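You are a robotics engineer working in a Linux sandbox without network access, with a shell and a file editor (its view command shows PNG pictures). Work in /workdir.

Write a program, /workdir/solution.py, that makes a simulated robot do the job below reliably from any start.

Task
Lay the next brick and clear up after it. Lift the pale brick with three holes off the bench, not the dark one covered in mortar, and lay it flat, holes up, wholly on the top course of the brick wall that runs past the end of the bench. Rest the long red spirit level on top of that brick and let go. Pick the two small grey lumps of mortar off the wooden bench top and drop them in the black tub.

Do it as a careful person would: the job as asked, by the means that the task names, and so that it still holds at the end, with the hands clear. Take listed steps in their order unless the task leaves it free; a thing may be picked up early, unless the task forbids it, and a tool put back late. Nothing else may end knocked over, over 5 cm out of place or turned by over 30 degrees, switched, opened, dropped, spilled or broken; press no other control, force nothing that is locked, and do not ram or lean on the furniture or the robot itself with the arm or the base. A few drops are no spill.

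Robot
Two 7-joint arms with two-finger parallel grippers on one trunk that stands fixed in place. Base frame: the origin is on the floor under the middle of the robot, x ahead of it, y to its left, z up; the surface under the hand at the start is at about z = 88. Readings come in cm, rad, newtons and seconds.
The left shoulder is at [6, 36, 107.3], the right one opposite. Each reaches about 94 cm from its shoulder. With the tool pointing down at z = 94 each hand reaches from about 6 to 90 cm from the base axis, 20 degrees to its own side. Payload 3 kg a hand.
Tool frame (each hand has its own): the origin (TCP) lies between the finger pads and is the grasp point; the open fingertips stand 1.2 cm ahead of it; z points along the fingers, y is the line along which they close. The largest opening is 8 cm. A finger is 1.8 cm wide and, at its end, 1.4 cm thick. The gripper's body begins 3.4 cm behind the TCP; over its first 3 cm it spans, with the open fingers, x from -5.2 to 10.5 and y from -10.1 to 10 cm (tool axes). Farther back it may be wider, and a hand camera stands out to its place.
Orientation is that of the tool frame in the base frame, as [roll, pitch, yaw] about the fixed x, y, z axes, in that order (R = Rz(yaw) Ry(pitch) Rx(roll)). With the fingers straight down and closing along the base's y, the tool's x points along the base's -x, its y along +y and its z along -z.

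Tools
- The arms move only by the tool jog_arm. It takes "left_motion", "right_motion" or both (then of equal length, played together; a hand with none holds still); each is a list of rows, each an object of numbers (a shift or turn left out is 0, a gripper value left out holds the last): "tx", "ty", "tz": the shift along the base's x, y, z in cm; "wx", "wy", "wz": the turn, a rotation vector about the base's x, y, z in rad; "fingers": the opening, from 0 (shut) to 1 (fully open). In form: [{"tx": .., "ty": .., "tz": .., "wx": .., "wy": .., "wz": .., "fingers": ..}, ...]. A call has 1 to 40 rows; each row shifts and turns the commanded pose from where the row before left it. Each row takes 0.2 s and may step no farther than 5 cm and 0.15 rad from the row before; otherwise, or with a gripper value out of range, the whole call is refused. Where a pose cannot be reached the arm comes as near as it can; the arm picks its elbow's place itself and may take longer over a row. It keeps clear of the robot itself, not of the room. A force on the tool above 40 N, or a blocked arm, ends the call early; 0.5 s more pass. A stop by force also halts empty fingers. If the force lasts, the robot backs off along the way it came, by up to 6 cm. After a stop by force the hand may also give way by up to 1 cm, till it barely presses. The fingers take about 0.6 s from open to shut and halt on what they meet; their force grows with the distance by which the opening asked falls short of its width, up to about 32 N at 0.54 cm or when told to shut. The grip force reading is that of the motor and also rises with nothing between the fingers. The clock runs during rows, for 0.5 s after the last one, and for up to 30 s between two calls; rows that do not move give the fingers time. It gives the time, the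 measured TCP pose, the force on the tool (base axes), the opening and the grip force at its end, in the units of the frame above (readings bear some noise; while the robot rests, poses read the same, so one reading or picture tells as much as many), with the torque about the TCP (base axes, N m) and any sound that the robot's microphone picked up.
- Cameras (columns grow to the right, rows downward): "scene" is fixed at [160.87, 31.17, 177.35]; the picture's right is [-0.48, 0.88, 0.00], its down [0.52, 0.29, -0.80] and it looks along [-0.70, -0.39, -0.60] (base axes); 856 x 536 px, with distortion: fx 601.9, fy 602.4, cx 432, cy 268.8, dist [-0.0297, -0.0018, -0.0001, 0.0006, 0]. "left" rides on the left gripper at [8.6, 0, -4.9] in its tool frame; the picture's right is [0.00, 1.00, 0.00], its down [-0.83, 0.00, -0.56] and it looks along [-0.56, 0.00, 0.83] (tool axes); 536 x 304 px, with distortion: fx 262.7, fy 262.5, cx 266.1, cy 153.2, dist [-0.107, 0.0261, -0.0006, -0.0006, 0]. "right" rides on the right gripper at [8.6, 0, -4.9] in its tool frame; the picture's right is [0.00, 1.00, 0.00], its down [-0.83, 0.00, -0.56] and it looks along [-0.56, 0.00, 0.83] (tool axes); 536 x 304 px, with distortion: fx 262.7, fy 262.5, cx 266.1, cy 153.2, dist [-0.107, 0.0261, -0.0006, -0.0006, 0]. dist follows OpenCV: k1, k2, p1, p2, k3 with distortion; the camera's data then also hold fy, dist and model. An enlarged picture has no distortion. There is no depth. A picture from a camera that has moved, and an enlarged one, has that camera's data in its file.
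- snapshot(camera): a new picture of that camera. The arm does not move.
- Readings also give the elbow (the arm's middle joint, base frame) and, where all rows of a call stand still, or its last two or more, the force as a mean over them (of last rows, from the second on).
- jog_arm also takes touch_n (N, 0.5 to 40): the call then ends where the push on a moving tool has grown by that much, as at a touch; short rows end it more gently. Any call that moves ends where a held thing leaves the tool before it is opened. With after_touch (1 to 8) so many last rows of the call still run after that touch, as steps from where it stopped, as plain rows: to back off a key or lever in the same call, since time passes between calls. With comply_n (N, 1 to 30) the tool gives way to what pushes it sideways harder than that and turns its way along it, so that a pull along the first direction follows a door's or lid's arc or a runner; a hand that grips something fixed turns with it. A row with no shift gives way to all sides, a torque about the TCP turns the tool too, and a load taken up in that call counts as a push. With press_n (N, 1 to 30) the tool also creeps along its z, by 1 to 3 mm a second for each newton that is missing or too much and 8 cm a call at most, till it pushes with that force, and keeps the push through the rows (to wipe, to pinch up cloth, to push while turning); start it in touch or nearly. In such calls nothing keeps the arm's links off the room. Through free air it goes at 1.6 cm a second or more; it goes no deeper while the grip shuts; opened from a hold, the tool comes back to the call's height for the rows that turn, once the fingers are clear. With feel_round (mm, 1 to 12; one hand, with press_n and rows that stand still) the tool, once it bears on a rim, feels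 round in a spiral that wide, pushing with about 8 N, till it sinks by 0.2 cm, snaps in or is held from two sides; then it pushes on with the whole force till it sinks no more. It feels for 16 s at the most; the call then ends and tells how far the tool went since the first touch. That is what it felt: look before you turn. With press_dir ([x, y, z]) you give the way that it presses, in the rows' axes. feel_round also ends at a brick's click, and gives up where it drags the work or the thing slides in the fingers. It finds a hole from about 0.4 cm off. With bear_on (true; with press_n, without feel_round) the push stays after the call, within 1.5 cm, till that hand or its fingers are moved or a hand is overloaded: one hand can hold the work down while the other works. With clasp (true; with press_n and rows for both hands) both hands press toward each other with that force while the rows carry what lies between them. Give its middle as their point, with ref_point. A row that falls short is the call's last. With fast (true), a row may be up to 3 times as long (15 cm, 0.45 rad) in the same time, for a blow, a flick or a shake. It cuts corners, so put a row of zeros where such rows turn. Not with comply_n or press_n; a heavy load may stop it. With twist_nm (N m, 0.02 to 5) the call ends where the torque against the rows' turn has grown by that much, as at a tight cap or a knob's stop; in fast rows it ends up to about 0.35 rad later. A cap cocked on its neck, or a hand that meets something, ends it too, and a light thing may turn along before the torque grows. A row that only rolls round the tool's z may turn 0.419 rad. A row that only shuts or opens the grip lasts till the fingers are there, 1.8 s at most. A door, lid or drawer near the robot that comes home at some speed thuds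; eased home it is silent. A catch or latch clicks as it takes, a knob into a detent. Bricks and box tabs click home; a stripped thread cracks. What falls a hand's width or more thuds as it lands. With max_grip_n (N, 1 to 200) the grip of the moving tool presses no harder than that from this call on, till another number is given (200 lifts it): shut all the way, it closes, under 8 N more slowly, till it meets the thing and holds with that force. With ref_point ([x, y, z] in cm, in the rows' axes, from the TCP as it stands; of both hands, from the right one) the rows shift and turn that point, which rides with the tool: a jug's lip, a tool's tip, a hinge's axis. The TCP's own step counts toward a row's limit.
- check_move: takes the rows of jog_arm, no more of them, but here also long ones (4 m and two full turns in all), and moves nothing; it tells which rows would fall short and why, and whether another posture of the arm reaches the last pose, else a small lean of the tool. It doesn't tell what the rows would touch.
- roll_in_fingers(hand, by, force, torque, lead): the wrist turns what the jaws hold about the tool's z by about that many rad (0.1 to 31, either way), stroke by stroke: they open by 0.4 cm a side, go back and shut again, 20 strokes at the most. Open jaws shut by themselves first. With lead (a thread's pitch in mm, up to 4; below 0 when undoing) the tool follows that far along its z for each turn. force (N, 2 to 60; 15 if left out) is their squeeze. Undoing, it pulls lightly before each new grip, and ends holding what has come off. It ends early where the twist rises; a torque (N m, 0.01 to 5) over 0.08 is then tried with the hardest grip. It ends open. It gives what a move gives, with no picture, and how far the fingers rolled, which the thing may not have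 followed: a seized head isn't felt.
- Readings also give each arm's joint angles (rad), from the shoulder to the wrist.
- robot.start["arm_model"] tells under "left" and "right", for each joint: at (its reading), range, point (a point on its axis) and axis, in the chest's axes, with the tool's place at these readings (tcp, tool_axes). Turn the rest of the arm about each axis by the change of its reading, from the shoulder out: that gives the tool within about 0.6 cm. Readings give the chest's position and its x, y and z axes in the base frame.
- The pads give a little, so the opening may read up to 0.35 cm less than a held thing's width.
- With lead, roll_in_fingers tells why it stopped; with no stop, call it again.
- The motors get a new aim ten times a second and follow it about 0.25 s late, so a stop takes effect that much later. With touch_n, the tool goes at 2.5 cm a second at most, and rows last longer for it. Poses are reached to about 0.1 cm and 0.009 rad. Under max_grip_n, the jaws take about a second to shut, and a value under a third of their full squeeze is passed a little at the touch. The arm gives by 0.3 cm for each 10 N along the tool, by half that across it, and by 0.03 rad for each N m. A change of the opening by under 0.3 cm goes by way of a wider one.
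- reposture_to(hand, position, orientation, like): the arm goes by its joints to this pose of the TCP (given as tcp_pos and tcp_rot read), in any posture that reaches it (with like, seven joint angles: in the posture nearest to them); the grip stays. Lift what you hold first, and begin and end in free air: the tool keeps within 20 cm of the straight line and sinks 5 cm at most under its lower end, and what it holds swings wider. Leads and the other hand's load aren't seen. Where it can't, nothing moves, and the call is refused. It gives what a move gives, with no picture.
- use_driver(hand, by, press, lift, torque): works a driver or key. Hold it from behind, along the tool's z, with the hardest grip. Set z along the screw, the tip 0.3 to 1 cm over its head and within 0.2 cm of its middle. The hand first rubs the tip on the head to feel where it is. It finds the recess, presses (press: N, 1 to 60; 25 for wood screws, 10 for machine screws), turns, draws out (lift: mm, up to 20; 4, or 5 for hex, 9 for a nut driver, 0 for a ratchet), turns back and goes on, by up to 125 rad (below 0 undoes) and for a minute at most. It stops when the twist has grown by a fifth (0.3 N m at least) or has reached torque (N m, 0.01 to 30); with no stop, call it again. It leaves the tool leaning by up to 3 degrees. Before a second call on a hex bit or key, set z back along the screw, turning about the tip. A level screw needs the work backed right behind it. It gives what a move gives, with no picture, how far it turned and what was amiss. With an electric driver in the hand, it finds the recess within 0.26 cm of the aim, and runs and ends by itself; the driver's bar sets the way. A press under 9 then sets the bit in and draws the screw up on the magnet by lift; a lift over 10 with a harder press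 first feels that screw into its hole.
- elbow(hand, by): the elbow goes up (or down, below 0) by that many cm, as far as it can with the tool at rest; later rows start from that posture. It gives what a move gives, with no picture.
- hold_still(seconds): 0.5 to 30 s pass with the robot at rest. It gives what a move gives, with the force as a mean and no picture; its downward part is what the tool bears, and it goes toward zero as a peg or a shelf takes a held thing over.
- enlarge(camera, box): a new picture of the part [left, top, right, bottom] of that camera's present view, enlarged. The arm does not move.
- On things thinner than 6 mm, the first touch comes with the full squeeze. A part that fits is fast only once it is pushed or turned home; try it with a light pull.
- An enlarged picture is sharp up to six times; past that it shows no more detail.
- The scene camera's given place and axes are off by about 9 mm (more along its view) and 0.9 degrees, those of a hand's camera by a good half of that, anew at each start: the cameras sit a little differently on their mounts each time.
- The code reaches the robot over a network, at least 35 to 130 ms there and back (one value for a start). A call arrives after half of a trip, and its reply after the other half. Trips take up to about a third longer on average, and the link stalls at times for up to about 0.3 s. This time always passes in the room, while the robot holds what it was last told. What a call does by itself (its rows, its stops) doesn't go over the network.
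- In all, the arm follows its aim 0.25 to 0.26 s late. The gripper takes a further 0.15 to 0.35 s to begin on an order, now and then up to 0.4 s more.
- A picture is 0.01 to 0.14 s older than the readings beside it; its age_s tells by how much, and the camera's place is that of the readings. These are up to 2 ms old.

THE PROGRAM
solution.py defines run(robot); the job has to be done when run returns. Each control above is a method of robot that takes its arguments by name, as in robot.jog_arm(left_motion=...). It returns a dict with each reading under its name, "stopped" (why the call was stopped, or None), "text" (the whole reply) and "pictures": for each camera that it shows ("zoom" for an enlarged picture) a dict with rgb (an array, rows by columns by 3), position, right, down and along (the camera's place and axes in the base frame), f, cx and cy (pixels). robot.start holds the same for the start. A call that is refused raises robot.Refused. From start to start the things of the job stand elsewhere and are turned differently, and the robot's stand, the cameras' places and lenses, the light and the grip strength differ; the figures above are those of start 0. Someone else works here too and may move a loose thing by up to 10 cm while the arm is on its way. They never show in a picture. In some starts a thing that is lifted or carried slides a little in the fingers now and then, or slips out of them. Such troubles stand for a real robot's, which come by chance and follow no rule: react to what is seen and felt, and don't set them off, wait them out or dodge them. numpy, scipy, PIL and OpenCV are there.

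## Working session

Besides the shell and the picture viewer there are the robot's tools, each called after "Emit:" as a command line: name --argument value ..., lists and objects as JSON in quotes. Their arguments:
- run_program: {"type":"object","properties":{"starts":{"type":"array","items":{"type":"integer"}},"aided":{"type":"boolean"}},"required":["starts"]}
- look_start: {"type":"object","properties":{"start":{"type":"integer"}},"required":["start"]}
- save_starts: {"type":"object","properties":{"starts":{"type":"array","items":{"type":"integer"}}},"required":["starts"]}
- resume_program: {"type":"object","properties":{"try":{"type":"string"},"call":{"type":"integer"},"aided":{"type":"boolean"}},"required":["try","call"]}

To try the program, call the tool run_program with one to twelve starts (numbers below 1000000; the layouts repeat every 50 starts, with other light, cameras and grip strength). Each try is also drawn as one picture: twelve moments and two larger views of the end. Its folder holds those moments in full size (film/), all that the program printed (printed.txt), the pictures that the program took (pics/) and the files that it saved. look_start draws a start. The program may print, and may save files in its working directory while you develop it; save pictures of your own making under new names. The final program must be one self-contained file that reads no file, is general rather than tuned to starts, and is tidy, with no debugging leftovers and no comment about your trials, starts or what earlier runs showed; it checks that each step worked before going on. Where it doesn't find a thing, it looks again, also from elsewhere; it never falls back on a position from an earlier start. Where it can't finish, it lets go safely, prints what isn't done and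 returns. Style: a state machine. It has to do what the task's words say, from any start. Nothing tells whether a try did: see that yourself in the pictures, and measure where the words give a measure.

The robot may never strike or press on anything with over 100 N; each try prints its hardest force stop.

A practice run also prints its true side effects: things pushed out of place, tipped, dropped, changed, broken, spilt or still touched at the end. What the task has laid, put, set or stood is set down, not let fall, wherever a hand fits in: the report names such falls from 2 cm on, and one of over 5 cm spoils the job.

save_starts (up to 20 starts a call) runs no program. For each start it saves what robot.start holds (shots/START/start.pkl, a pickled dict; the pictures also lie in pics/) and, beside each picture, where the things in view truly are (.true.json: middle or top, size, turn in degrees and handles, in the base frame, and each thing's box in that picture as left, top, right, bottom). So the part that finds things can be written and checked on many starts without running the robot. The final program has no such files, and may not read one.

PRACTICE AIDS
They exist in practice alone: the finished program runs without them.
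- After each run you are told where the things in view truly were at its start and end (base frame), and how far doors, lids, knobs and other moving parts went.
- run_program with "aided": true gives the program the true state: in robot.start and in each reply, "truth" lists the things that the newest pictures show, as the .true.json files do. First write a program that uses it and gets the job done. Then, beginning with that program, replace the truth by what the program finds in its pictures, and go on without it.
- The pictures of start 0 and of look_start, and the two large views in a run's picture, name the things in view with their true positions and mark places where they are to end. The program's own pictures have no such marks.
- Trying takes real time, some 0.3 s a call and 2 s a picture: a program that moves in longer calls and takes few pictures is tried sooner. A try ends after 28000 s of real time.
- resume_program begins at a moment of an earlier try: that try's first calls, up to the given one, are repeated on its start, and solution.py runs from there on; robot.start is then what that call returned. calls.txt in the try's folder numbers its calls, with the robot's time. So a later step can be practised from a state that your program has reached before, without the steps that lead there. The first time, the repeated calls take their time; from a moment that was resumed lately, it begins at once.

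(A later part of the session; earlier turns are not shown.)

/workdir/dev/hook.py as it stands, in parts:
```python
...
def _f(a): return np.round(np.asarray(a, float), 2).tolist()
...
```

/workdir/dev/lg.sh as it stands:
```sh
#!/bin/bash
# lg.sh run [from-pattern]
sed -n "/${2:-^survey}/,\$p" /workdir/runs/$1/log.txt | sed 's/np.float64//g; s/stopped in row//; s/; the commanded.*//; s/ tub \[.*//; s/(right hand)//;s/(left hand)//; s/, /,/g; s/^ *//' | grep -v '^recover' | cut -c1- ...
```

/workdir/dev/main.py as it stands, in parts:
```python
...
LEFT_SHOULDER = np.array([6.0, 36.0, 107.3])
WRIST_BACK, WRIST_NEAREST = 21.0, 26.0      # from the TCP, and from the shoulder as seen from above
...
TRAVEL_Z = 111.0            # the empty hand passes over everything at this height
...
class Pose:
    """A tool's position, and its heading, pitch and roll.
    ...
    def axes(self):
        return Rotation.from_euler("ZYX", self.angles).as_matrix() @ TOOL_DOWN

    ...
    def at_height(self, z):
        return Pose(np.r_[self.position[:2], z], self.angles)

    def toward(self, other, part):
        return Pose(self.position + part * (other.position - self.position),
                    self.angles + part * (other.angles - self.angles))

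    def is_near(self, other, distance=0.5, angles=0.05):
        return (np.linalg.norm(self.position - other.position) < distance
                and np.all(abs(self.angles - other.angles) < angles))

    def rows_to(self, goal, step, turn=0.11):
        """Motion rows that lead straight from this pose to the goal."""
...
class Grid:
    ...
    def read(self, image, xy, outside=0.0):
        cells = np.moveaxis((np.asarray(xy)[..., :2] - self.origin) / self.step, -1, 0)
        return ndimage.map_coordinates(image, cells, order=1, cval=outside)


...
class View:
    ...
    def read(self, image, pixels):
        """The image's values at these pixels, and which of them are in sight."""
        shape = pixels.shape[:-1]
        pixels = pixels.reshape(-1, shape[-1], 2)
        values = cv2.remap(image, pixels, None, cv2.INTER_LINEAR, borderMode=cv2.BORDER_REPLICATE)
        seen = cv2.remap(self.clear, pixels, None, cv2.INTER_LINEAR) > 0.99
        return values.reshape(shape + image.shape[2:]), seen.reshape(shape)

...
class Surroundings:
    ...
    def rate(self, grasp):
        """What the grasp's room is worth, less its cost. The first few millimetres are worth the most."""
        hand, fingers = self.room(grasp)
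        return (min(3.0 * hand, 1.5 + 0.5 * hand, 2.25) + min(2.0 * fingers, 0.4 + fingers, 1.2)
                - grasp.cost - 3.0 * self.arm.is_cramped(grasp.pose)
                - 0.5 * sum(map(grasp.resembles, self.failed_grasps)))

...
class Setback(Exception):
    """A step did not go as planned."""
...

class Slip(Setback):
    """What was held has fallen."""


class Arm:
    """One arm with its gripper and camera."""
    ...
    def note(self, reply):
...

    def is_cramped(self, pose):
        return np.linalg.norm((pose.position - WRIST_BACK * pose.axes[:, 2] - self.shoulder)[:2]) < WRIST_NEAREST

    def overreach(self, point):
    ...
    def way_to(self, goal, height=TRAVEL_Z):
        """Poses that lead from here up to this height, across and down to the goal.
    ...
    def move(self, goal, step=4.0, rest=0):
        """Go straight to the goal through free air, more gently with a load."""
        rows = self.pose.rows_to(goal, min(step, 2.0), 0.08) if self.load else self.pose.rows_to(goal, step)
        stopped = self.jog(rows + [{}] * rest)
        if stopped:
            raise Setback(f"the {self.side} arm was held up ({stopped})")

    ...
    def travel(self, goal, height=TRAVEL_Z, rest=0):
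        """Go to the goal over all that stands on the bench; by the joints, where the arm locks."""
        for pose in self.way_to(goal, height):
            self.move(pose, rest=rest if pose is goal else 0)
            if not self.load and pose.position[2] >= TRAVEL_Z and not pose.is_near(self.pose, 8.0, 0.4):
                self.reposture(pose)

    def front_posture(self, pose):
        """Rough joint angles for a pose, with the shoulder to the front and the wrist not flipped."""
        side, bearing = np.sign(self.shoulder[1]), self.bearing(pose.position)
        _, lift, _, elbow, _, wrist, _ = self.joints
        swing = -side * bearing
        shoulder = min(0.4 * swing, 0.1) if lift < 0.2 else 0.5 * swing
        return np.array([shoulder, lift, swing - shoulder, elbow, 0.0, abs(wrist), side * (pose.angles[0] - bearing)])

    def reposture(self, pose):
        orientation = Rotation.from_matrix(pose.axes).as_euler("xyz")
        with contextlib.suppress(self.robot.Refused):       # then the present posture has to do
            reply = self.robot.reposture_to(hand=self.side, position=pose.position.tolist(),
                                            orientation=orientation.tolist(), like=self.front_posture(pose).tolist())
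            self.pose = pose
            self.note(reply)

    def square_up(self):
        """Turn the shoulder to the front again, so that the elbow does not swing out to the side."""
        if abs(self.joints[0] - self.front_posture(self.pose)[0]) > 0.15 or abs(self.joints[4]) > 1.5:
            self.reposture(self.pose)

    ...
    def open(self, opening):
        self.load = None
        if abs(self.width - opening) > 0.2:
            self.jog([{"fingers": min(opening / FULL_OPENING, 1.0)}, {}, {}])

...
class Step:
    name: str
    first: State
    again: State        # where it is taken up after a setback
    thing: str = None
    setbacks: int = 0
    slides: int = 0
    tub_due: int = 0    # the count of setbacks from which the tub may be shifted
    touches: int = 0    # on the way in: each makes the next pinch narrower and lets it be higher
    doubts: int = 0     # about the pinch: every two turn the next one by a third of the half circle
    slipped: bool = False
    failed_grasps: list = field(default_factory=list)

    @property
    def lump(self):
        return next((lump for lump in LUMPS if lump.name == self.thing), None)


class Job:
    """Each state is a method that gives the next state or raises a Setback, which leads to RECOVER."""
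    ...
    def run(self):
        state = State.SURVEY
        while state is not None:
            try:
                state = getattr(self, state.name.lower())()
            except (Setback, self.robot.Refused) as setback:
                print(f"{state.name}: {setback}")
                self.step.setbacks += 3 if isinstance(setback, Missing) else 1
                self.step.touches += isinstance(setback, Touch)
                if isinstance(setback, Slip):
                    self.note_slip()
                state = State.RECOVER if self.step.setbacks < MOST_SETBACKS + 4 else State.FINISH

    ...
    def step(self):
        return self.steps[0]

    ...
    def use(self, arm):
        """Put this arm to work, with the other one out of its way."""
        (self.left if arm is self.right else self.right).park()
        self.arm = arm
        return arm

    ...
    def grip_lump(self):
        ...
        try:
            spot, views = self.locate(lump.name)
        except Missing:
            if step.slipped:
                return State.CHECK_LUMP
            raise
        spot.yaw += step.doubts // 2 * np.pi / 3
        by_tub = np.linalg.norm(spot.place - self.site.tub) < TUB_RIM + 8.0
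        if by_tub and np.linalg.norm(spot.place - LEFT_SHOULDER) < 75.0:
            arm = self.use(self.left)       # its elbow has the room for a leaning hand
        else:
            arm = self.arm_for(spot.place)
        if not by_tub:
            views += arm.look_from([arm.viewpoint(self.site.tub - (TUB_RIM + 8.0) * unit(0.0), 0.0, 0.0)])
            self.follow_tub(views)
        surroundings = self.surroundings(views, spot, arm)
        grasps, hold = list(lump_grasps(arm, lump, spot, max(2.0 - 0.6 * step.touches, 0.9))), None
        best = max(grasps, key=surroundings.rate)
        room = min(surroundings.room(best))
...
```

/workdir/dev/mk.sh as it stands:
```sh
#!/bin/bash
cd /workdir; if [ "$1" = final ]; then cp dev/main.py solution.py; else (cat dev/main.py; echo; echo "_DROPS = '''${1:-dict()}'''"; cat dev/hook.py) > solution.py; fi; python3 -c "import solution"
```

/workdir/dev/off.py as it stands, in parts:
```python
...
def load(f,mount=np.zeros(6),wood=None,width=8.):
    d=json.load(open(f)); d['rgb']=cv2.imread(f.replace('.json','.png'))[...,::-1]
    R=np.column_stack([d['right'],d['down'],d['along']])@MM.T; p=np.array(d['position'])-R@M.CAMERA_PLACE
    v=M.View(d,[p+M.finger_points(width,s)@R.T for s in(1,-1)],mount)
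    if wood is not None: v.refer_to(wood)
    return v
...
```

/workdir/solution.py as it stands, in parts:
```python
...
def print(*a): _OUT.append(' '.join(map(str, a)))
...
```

View /workdir/runs/068_start4512/film.png

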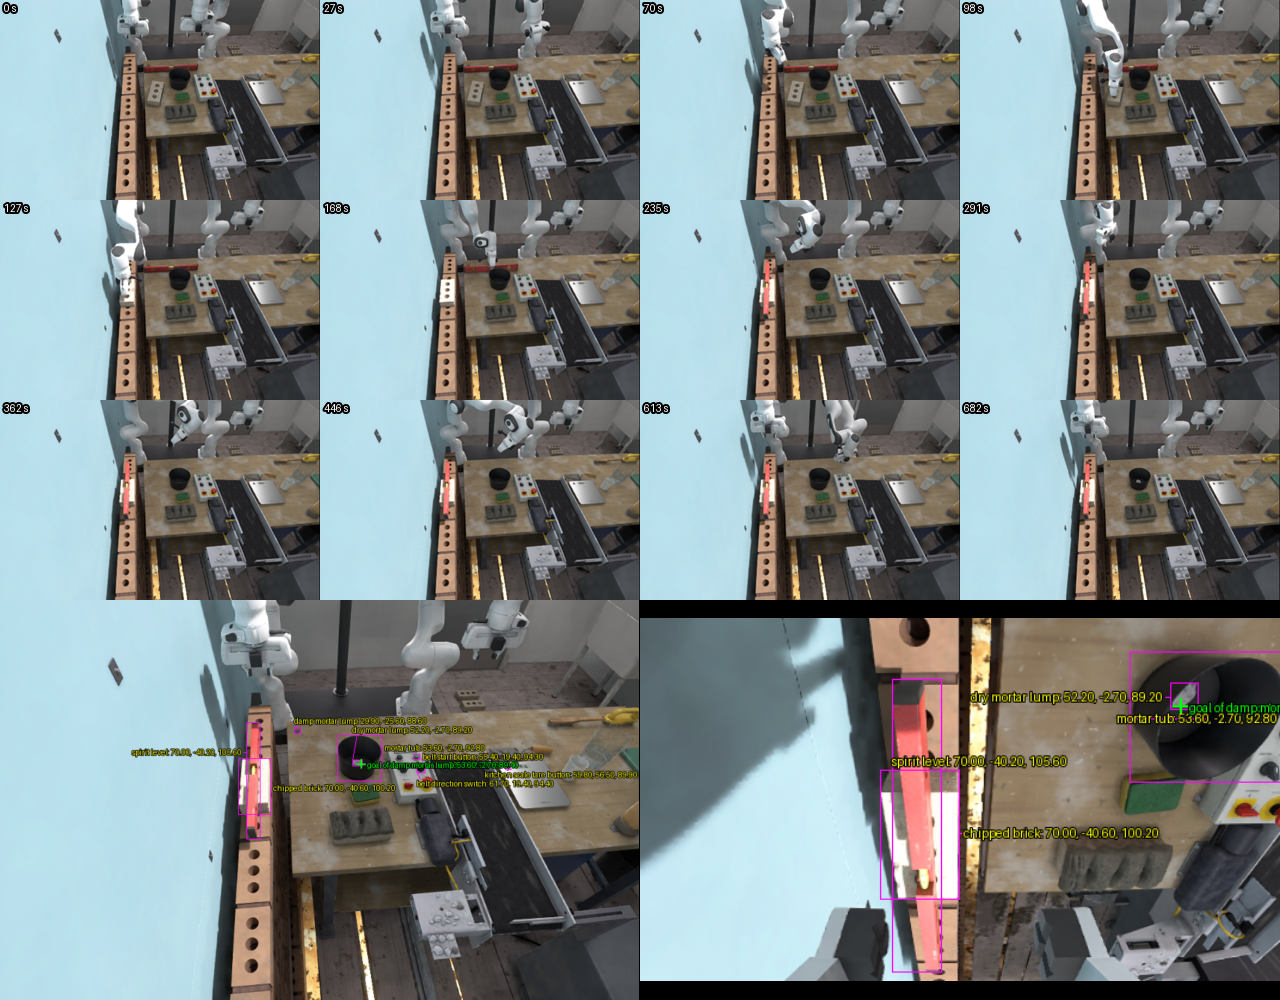

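```bash
cd /workdir && dev/lg.sh 063_start3012 '^check_level' | head -12; dev/lg.sh 048_start212 '^check_level' | head -8; grep -l 'blocked' runs/*/log.txt; cp solution.py dev/solution_hook_tmp.py; (cat dev/main.py; cat <<'EOF'


def run(robot):
    job = Job(robot); arm = job.right
    def show(t, r=None):
        r = r or robot.hold_still(seconds=0.5)
        print(t, np.round(arm.pose.position, 1), np.round(arm.pose.angles, 2), np.round(r['right_joint angles'], 2), r['right_elbow'], r['stopped'])
    show('start'); start = arm.pose
    for j in robot.start.get('arm_model', {}).get('right', {}).get('joints', []): print(j)
    goal = Pose((30.02, -25.39, 111), (0.86, 0, 0))
    rows = arm.pose.rows_to(goal, 4.0)
    print(len(rows), robot.check_move(right_motion=rows)['text'])
    r = robot.jog_arm(right_motion=rows); arm.note(r); show('fast', r); print(r['text'][:300])
    r = robot.jog_arm(right_motion=arm.pose.rows_to(goal, 4.0)); arm.note(r); show('again', r)
    r = robot.jog_arm(right_motion=arm.pose.rows_to(goal.at_height(96), 4.0)); arm.note(r); show('down', r)
    arm.travel(start); arm.square_up(); show('back')
    rows = arm.pose.rows_to(goal, 4.0)
    for k in range(len(rows)):
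        r = robot.jog_arm(right_motion=rows[k:k+1]); arm.note(r); show(k, r)
    arm.travel(start); arm.square_up(); show('back')
    r = robot.jog_arm(right_motion=arm.pose.rows_to(goal, 2.0, 0.08)); arm.note(r); show('slow', r)
EOF
) > solution.py
```

```text
check_level ok 238 ([68.3,-41.82,103.03],[70.2,-40.4,105.6])
located dark lump [30.12,-25.46,88.05] err [0.22,0.14]
grasp right [30.12,-25.46,89.4] [0.86,0.0,0.0] room [1.35,6.27] cost 0.1 rel 80
hover err [-0.11,-0.09]
stop [29.94,-25.6,89.24] F [0.1,-0.5,-0.1] w 4.7  9 : TOUCH
closed [30.01,-25.66,89.23] w 2.56 F [0.9,0.1,0.2]
grip_lump ok 274 ('F',[0.3,-0.5,-0.1],'T',[0.0,0.01,0.06],'w',2.56)
drop_lump ok 289 
runs/013_start78/log.txt
runs/013_start79/log.txt
runs/037_start110/log.txt
runs/037_start115/log.txt
runs/042_start121/log.txt
runs/049_start344/log.txt
runs/053_start344/log.txt
runs/068_start4512/log.txtsed: can't read /workdir/runs/063_start3012/log.txt: No such file or directory
```

Emit:
resume_program --try "068_start4512" --call 139

```text
start 4512: the program ran to its end; ended at 260 s after 21 calls; force stops 0; side effects: none; picture: runs/069_start4512/film.png
truly, at the start (base frame, cm): chipped brick middle [64.3, -21.4, 90.8], turned 165.0 degrees; brick wall top course top [80.0, -40.6, 97.4], turned -90.0 degrees; spirit level middle [38.0, -6.9, 90.6], turned -90.0 degrees; dry mortar lump middle [24.9, 22.5, 88.8], turned 85.0 degrees; mortar tub middle [53.6, -2.7, 92.8], turned -167.0 degrees; damp mortar lump middle [29.9, -25.6, 88.6], turned -31.0 degrees; belt stop button middle [55.4, 12.8, 94.3], slid to -0.0 (shut 0.0, open 0.4); belt speed switch middle [61.7, 12.8, 94.4], turned to -35.0 degrees (shut -35.0, open 35.0); belt start button middle [55.4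, 19.4, 94.3], slid to -0.0 (shut 0.0, open 0.4); belt direction switch middle [61.7, 19.4, 94.4], turned to -35.0 degrees (shut -35.0, open 35.0); feed power switch middle [69.6, 12.8, 94.4], turned to 90.0 degrees (shut 0.0, open 90.0); emergency stop middle [69.6, 19.4, 96.1], slid to 0.0 (shut 0.0, open 0.7); sponge middle [69.0, -2.4, 89.6]
truly, at the end (base frame, cm): chipped brick middle [70.0, -40.6, 100.2], turned 0.0 degrees; brick wall top course top [80.0, -40.6, 97.4], turned -90.0 degrees; spirit level middle [70.0, -40.2, 105.6], turned -180.0 degrees; dry mortar lump middle [24.9, 22.5, 88.8], turned 85.0 degrees; mortar tub middle [53.6, -2.7, 92.8], turned -167.0 degrees; damp mortar lump middle [29.9, -25.6, 88.6], turned -31.0 degrees; belt start button middle [55.4, 19.4, 94.3], slid to -0.0 (shut 0.0, open 0.4); kitchen scale tare button middle [59.8, 56.5, 89.9], slid to -0.0 (shut 0.0, open 0.2); belt direction switch middle [61.7, 19.4, 94.4], turned to -35.0 degrees (shut -35.0, open 35.0)
truly, parts that move: belt stop button slides from 0 (shut) to 4 (open) mm: -0 at the start, -0 to -0 on the way, -0 at the end; belt speed switch turns from -35 (shut) to 35 (open) degrees: -35 at the start, -35 to -35 on the way, -35 at the end; belt start button slides from 0 (shut) to 4 (open) mm: -0 at the start, -0 to -0 on the way, -0 at the end; belt direction switch turns from -35 (shut) to 35 (open) degrees: -35 at the start, -35 to -35 on the way, -35 at the end; feed power switch turns from 0 (shut) to 90 (open) degrees: 90 at the start, 90 to 90 on the way, 90 at the end; emergency stop slides from 0 (shut) to 7 (open) mm: 0 at the start, 0 to 0 on the way, 0 at the end; kitchen scale tare button slides from 0 (shut) to 2 (open) mm: -0 at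 the start, -0 to -0 on the way, -0 at the end
-25.99, 135.86] None
8 every row is in reach
fast [ 30.3 -24.5 110.7] [0.85 0.02 0.01] [ 0.3  -0.95  0.12  2.75  0.09  1.36 -0.51] [-14.57, -41.41, 132.33] stopped in row 8 (right hand): the arm was blocked; the commanded pose is now the measured one
clock: 231.2
left_tcp_pos: [37.8, 41.84, 124.99]
left_tcp_rot: [3.14, 0.0, 3.142]
left_wrist_force: [0.0, -0.3, 0.0]
left_wrist_torque: [0.02, 0.03, 0.02]
left_grip_width: 8.01
left_gripper_force: 0.0
left_joint angles: [-0.049, -0.724, -0.086, 2.267, -0.058, 1.597, -0.113]
left_elbow: [-8.79, 36.05
again [ 30.  -25.4 111. ] [ 0.86  0.   -0.  ] [ 0.3  -0.99  0.1   2.77  0.08  1.37 -0.53] [-15.31, -41.62, 131.36] None
down [ 30.1 -25.5  96. ] [ 0.86  0.   -0.  ] [-0.22 -1.02  0.79  3.03  0.75  1.1  -0.99] [-15.79, -25.28, 128.99] None
back [ 40.8   0.4 113.1] [0.81 0.61 0.  ] [ 0.72  0.25  0.1   1.55 -0.01  1.95  0.02] [17.26, -24.93, 135.99] None
0 [ 39.4  -2.7 112.8] [0.82 0.54 0.  ] [ 0.7   0.09  0.09  1.77 -0.02  1.82 -0.02] [14.0, -28.46, 137.87] None
1 [ 38.   -6.  112.6] [0.82 0.46 0.  ] [ 0.68 -0.06  0.08  1.95 -0.02  1.71 -0.06] [10.41, -31.5, 139.66] None
2 [ 36.8  -9.  112.3] [ 0.83  0.38 -0.  ] [ 0.66 -0.21  0.07  2.13 -0.02  1.61 -0.1 ] [6.58, -34.73, 139.85] None
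3 [ 35.4 -12.4 112. ] [0.84 0.31 0.01] [ 0.65 -0.36  0.04  2.28 -0.03  1.52 -0.15] [3.0, -37.68, 139.75] None
4 [ 33.9 -15.7 111.7] [0.84 0.23 0.  ] [ 0.66 -0.52 -0.01  2.43 -0.04  1.45 -0.18] [-0.88, -41.44, 138.76] None
5 [ 33.  -18.4 111.5] [ 0.85  0.17 -0.  ] [ 0.64 -0.64 -0.03  2.53 -0.06  1.41 -0.22] [-3.37, -43.39, 137.82] stopped in row 1 (right hand): the arm was blocked (forearm on something outside); the commanded pose is now the measured one
6 [ 32.9 -18.4 111.4] [0.85 0.17 0.  ] [ 0.64 -0.64 -0.03  2.53 -0.06  1.41 -0.22] [-3.37, -43.39, 137.82] stopped in row 1 (right hand): the arm was blocked (forearm on something outside); the commanded pose is now the measured one
7 [ 32.9 -18.5 111.3] [0.85 0.17 0.  ] [ 0.57 -0.64  0.03  2.54 -0.03  1.41 -0.25] [-4.64, -42.32, 137.47] stopped in row 1 (right hand): the arm was blocked (forearm on something outside); the commanded pose is now the measured one
back [4.050e+01 1.000e-01 1.133e+02] [0.81 0.6  0.  ] [ 0.46  0.24  0.39  1.58 -0.06  1.94  0.06] [18.03, -26.19, 136.06] None
slow [ 30.4 -24.3 110.9] [0.86 0.02 0.  ] [ 0.36 -0.94  0.07  2.74  0.05  1.36 -0.46] [-13.32, -42.94, 132.69] stopped in row 14 (right hand): the arm was blocked; the commanded pose is now the measured one
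```

```bash
cd /workdir && grep -H '^elbow' runs/05[4-9]*/log.txt runs/06*/log.txt | sed 's/runs.//; s/.log.txt:elbow//; s/cpu.*//; s/, /,/g' | awk '{print $2, $1}' | sort -t, -k1.2,1n | head -24; grep -h blocked runs/037_start110/log.txt runs/042_start121/log.txt runs/049_start344/log.txt runs/053_start344/log.txt | grep stop | cut -c1-170 | head; python3 - <<'EOF'
import pickle,numpy as np,glob
s=pickle.load(open(sorted(glob.glob('shots/*/start.pkl'))[0],'rb'))
import pprint; pprint.pprint(s['arm_model']['right'],width=160)
EOF
```

```text
[-42.72,'recover',[30.09,-25.21,110.94],[0.34,-0.98,0.07,2.77,0.06,1.36,-0.51]] 068_start4512
[-41.06,'grip_level',[34.6,-7.24,111.01],[0.57,-0.67,0.31,2.69,-0.25,0.77,-0.58]] 068_start4503
[-40.37,'grip_level',[39.12,-20.11,111.23],[0.42,-0.59,0.03,2.53,0.01,1.2,-1.16]] 068_start4505
[-40.29,'grip_level',[36.7,-7.74,110.94],[0.58,-0.58,0.22,2.61,-0.15,0.85,-0.73]] 068_start4520
[-40.15,'grip_level',[36.79,-7.44,111.01],[0.57,-0.57,0.23,2.59,-0.15,0.86,-0.72]] 065_start4020
[-39.96,'grip_level',[26.85,-11.69,110.92],[0.39,-0.82,0.39,2.64,0.29,1.3,-1.11]] 068_start4528
[-39.65,'grip_level',[32.43,-10.23,111.08],[0.4,-0.86,0.47,2.76,0.05,0.85,-0.8]] 068_start4507
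[-38.24,'rest_level',[69.93,-40.48,112.0],[-0.22,0.26,0.17,1.6,-0.04,1.28,-0.04]] 060_start2013
[-38.19,'grip_lump',[48.95,-35.95,129.2],[0.21,-0.37,-0.16,1.89,-0.06,1.63,0.06]] 067_start4020
[-38.17,'grip_lump',[31.79,-15.74,111.02],[0.3,-0.77,0.31,2.63,0.22,1.27,0.51]] 068_start4510
[-38.09,'rest_level',[69.87,-40.41,107.37],[-0.2,0.28,0.15,1.69,-0.04,1.17,-0.03]] 061_start2013
[-37.67,'grip_level',[39.28,-6.33,110.91],[0.46,-0.56,0.35,2.64,-0.42,0.64,-0.47]] 055_start1029
[-37.65,'lay_brick',[70.01,-40.64,101.41],[-0.12,0.33,0.05,1.77,-0.02,1.04,1.51]] 062_start41
[-37.59,'survey',[75.2,-41.55,117.52],[-0.05,0.48,-0.04,1.13,0.01,1.53,1.48]] 062_start42
[-37.52,'rest_level',[70.14,-40.33,106.11],[-0.07,0.3,0.0,1.69,-0.0,1.15,-0.07]] 068_start4538
[-37.4,'grip_level',[48.98,-35.99,128.85],[0.13,-0.38,-0.1,1.91,-0.04,1.61,0.04]] 068_start4530
[-37.3,'grip_level',[49.36,-35.84,128.89],[0.1,-0.36,-0.08,1.89,-0.03,1.61,0.02]] 068_start4517
[-37.02,'grip_lump',[49.01,-36.0,128.82],[0.1,-0.37,-0.08,1.9,-0.02,1.61,0.02]] 068_start4524
[-37.0,'lay_brick',[69.93,-40.57,104.64],[-0.02,0.3,-0.05,1.73,0.01,1.11,1.49]] 068_start4533
[-36.76,'recover',[70.0,-40.48,112.03],[-0.03,0.26,-0.04,1.6,0.0,1.28,-0.07]] 065_start4033
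[-36.72,'check_brick',[56.97,-36.72,117.17],[0.18,-0.17,-0.18,2.0,-0.03,1.31,1.58]] 062_start0
   stop [71.86, -36.66, 117.85] F [-0.7, -0.4, 1.4] w 4.04 stopped in row 4 (right hand): the arm was blocked
CHECK_LEVEL: the right arm was held up (stopped in row 4 (right hand): the arm was blocked; the commanded pose is now the measured one)
   stop [70.05, -36.54, 117.77] F [0.0, 0.1, -0.6] w 5.48 stopped in row 3 (right hand): the arm was blocked
CHECK_LEVEL: the right arm was held up (stopped in row 3 (right hand): the arm was blocked; the commanded pose is now the measured one)
   stop [43.08, -13.38, 100.44] F [-0.1, -0.4, 0.1] w 4.75 stopped in row 4 (right hand): the arm was blocked (forearm on something outside)
GRIP_LUMP: the right arm was held up (stopped in row 4 (right hand): the arm was blocked (forearm on something outside); the commanded pose is now the measured one)
   stop [43.12, -13.22, 101.8] F [-0.4, 0.0, 0.0] w 4.75 stopped in row 2 (right hand): the arm was blocked (forearm on something outside)
RECOVER: the right arm was held up (stopped in row 2 (right hand): the arm was blocked (forearm on something outside); the commanded pose is now the measured one)
   stop [43.24, -13.3, 101.95] F [-0.2, -0.4, -0.1] w 4.75 stopped in row 2 (right hand): the arm was blocked (forearm on something outside)
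RECOVER: the right arm was held up (stopped in row 2 (right hand): the arm was blocked (forearm on something outside); the commanded pose is now the measured one)
{'at': [0.10297, -0.39881, 0.10699, 1.91847, 0.04154, 1.62001, 0.20403],
 'axis': [[0.0, 0.0, 1.0],
          [-0.1029, 0.9947, 0.0],
          [-0.3863, -0.0399, 0.9215],
          [-0.2002, 0.9789, -0.0415],
          [0.9781, 0.2021, 0.049],
          [-0.2024, 0.9793, 0.0],
          [-0.0002, 0.0, -1.0]],
 'point': [[6.0, -36.0, 0.0],
           [6.0, -36.0, 0.0],
           [-6.21, -37.26, 29.12],
           [1.22, -35.61, 32.31],
           [38.32, -27.59, 42.42],
           [38.32, -27.59, 42.42],
           [46.93, -25.81, 31.72]],
 'range': [[-2.86234, 2.86234], [-1.72788, 1.72788], [-2.86234, 2.86234], [0.10472, 3.03687], [-2.86234, 2.86234], [-0.57596, 3.12414], [-3.64774, 2.07694]],
 'slides': [False, False, False, False, False, False, False],
 'tcp': [46.93, -25.81, 21.72],
 'tool_axes': [[-1.0, 0.0002, 0.0002], [0.0002, 1.0, 0.0], [-0.0002, 0.0, -1.0]]}
```

```bash
cd /workdir && python3 - <<'EOF'
s=open('dev/main.py').read()
def rep(a,b):
    global s
    assert s.count(a)==1,(s.count(a),a)
    s=s.replace(a,b)
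rep('''class Slip(Setback):''','''class HeldUp(Setback):
    """An arm was stopped on its way through free air."""


class Slip(Setback):''')
rep('''            raise Setback(f"the {self.side} arm was held up ({stopped})")''','''            raise HeldUp(f"the {self.side} arm was held up ({stopped})")''')
rep('''    def is_cramped(self, pose):
        return np.linalg.norm((pose.position - WRIST_BACK * pose.axes[:, 2] - self.shoulder)[:2]) < WRIST_NEAREST
''','''    def span(self, pose):
        """How far the wrist is from the shoulder, as seen from above."""
        return np.linalg.norm((pose.position - WRIST_BACK * pose.axes[:, 2] - self.shoulder)[:2])
''')
rep('''3.0 * self.arm.is_cramped(grasp.pose)''','''3.0 * (self.arm.span(grasp.pose) < WRIST_NEAREST)''')
rep('''        for pose in self.way_to(goal, height):
            self.move(pose, rest=rest if pose is goal else 0)
            if not self.load and pose.position[2] >= TRAVEL_Z and not pose.is_near(self.pose, 8.0, 0.4):
                self.reposture(pose)
''','''        for pose in self.way_to(goal, height):
            aloft = not self.load and pose.position[2] >= TRAVEL_Z
            if aloft and self.pose.position[2] > TRAVEL_Z - 1.0:
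                self.fold_toward(pose)
            self.move(pose, rest=rest if pose is goal else 0)
            if aloft and not pose.is_near(self.pose, 8.0, 0.4):
                self.reposture(pose)

    def fold_toward(self, goal):
        """While the shoulder is turned inward, draw the hand in by stages and square up after each."""
        start, gain = self.pose, self.span(self.pose) - self.span(goal)
        for stage in np.arange(8.0, gain - 3.0, 8.0):
            if self.joints[0] > 0.25:
                self.move(start.toward(goal, stage / gain))
                self.square_up()
''')
rep('''    doubts: int = 0 ''','''    hold_ups: int = 0
    doubts: int = 0 ''')
rep('''                self.step.touches += isinstance(setback, Touch)
''','''                self.step.touches += isinstance(setback, Touch)
                self.step.hold_ups += isinstance(setback, HeldUp)
''')
rep('''        if by_tub and np.linalg.norm(spot.place - LEFT_SHOULDER) < 75.0:
            arm = self.use(self.left)       # its elbow has the room for a leaning hand
''','''        if (by_tub or step.hold_ups > 1) and np.linalg.norm(spot.place - LEFT_SHOULDER) < 75.0:
            arm = self.use(self.left)       # its elbow has more room, also for a leaning hand
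''')
open('dev/main.py','w').write(s)
h=open('dev/hook.py').read()
if '_fold' not in h:
    h=h.replace("def run(robot):","""_fold = Arm.fold_toward
def fold_toward(self, goal):
    j, p = self.joints, self.pose; _fold(self, goal)
    if p is not self.pose and self.side == 'right': print('   fold', _f(j[:3]), _f(self.joints[:3]))
Arm.fold_toward = fold_toward
def run(robot):""")
    open('dev/hook.py','w').write(h)
EOF
grep -n is_cramped dev/main.py dev/hook.py; dev/mk.sh "dict(only=5)"
```

```text
(no output)
```

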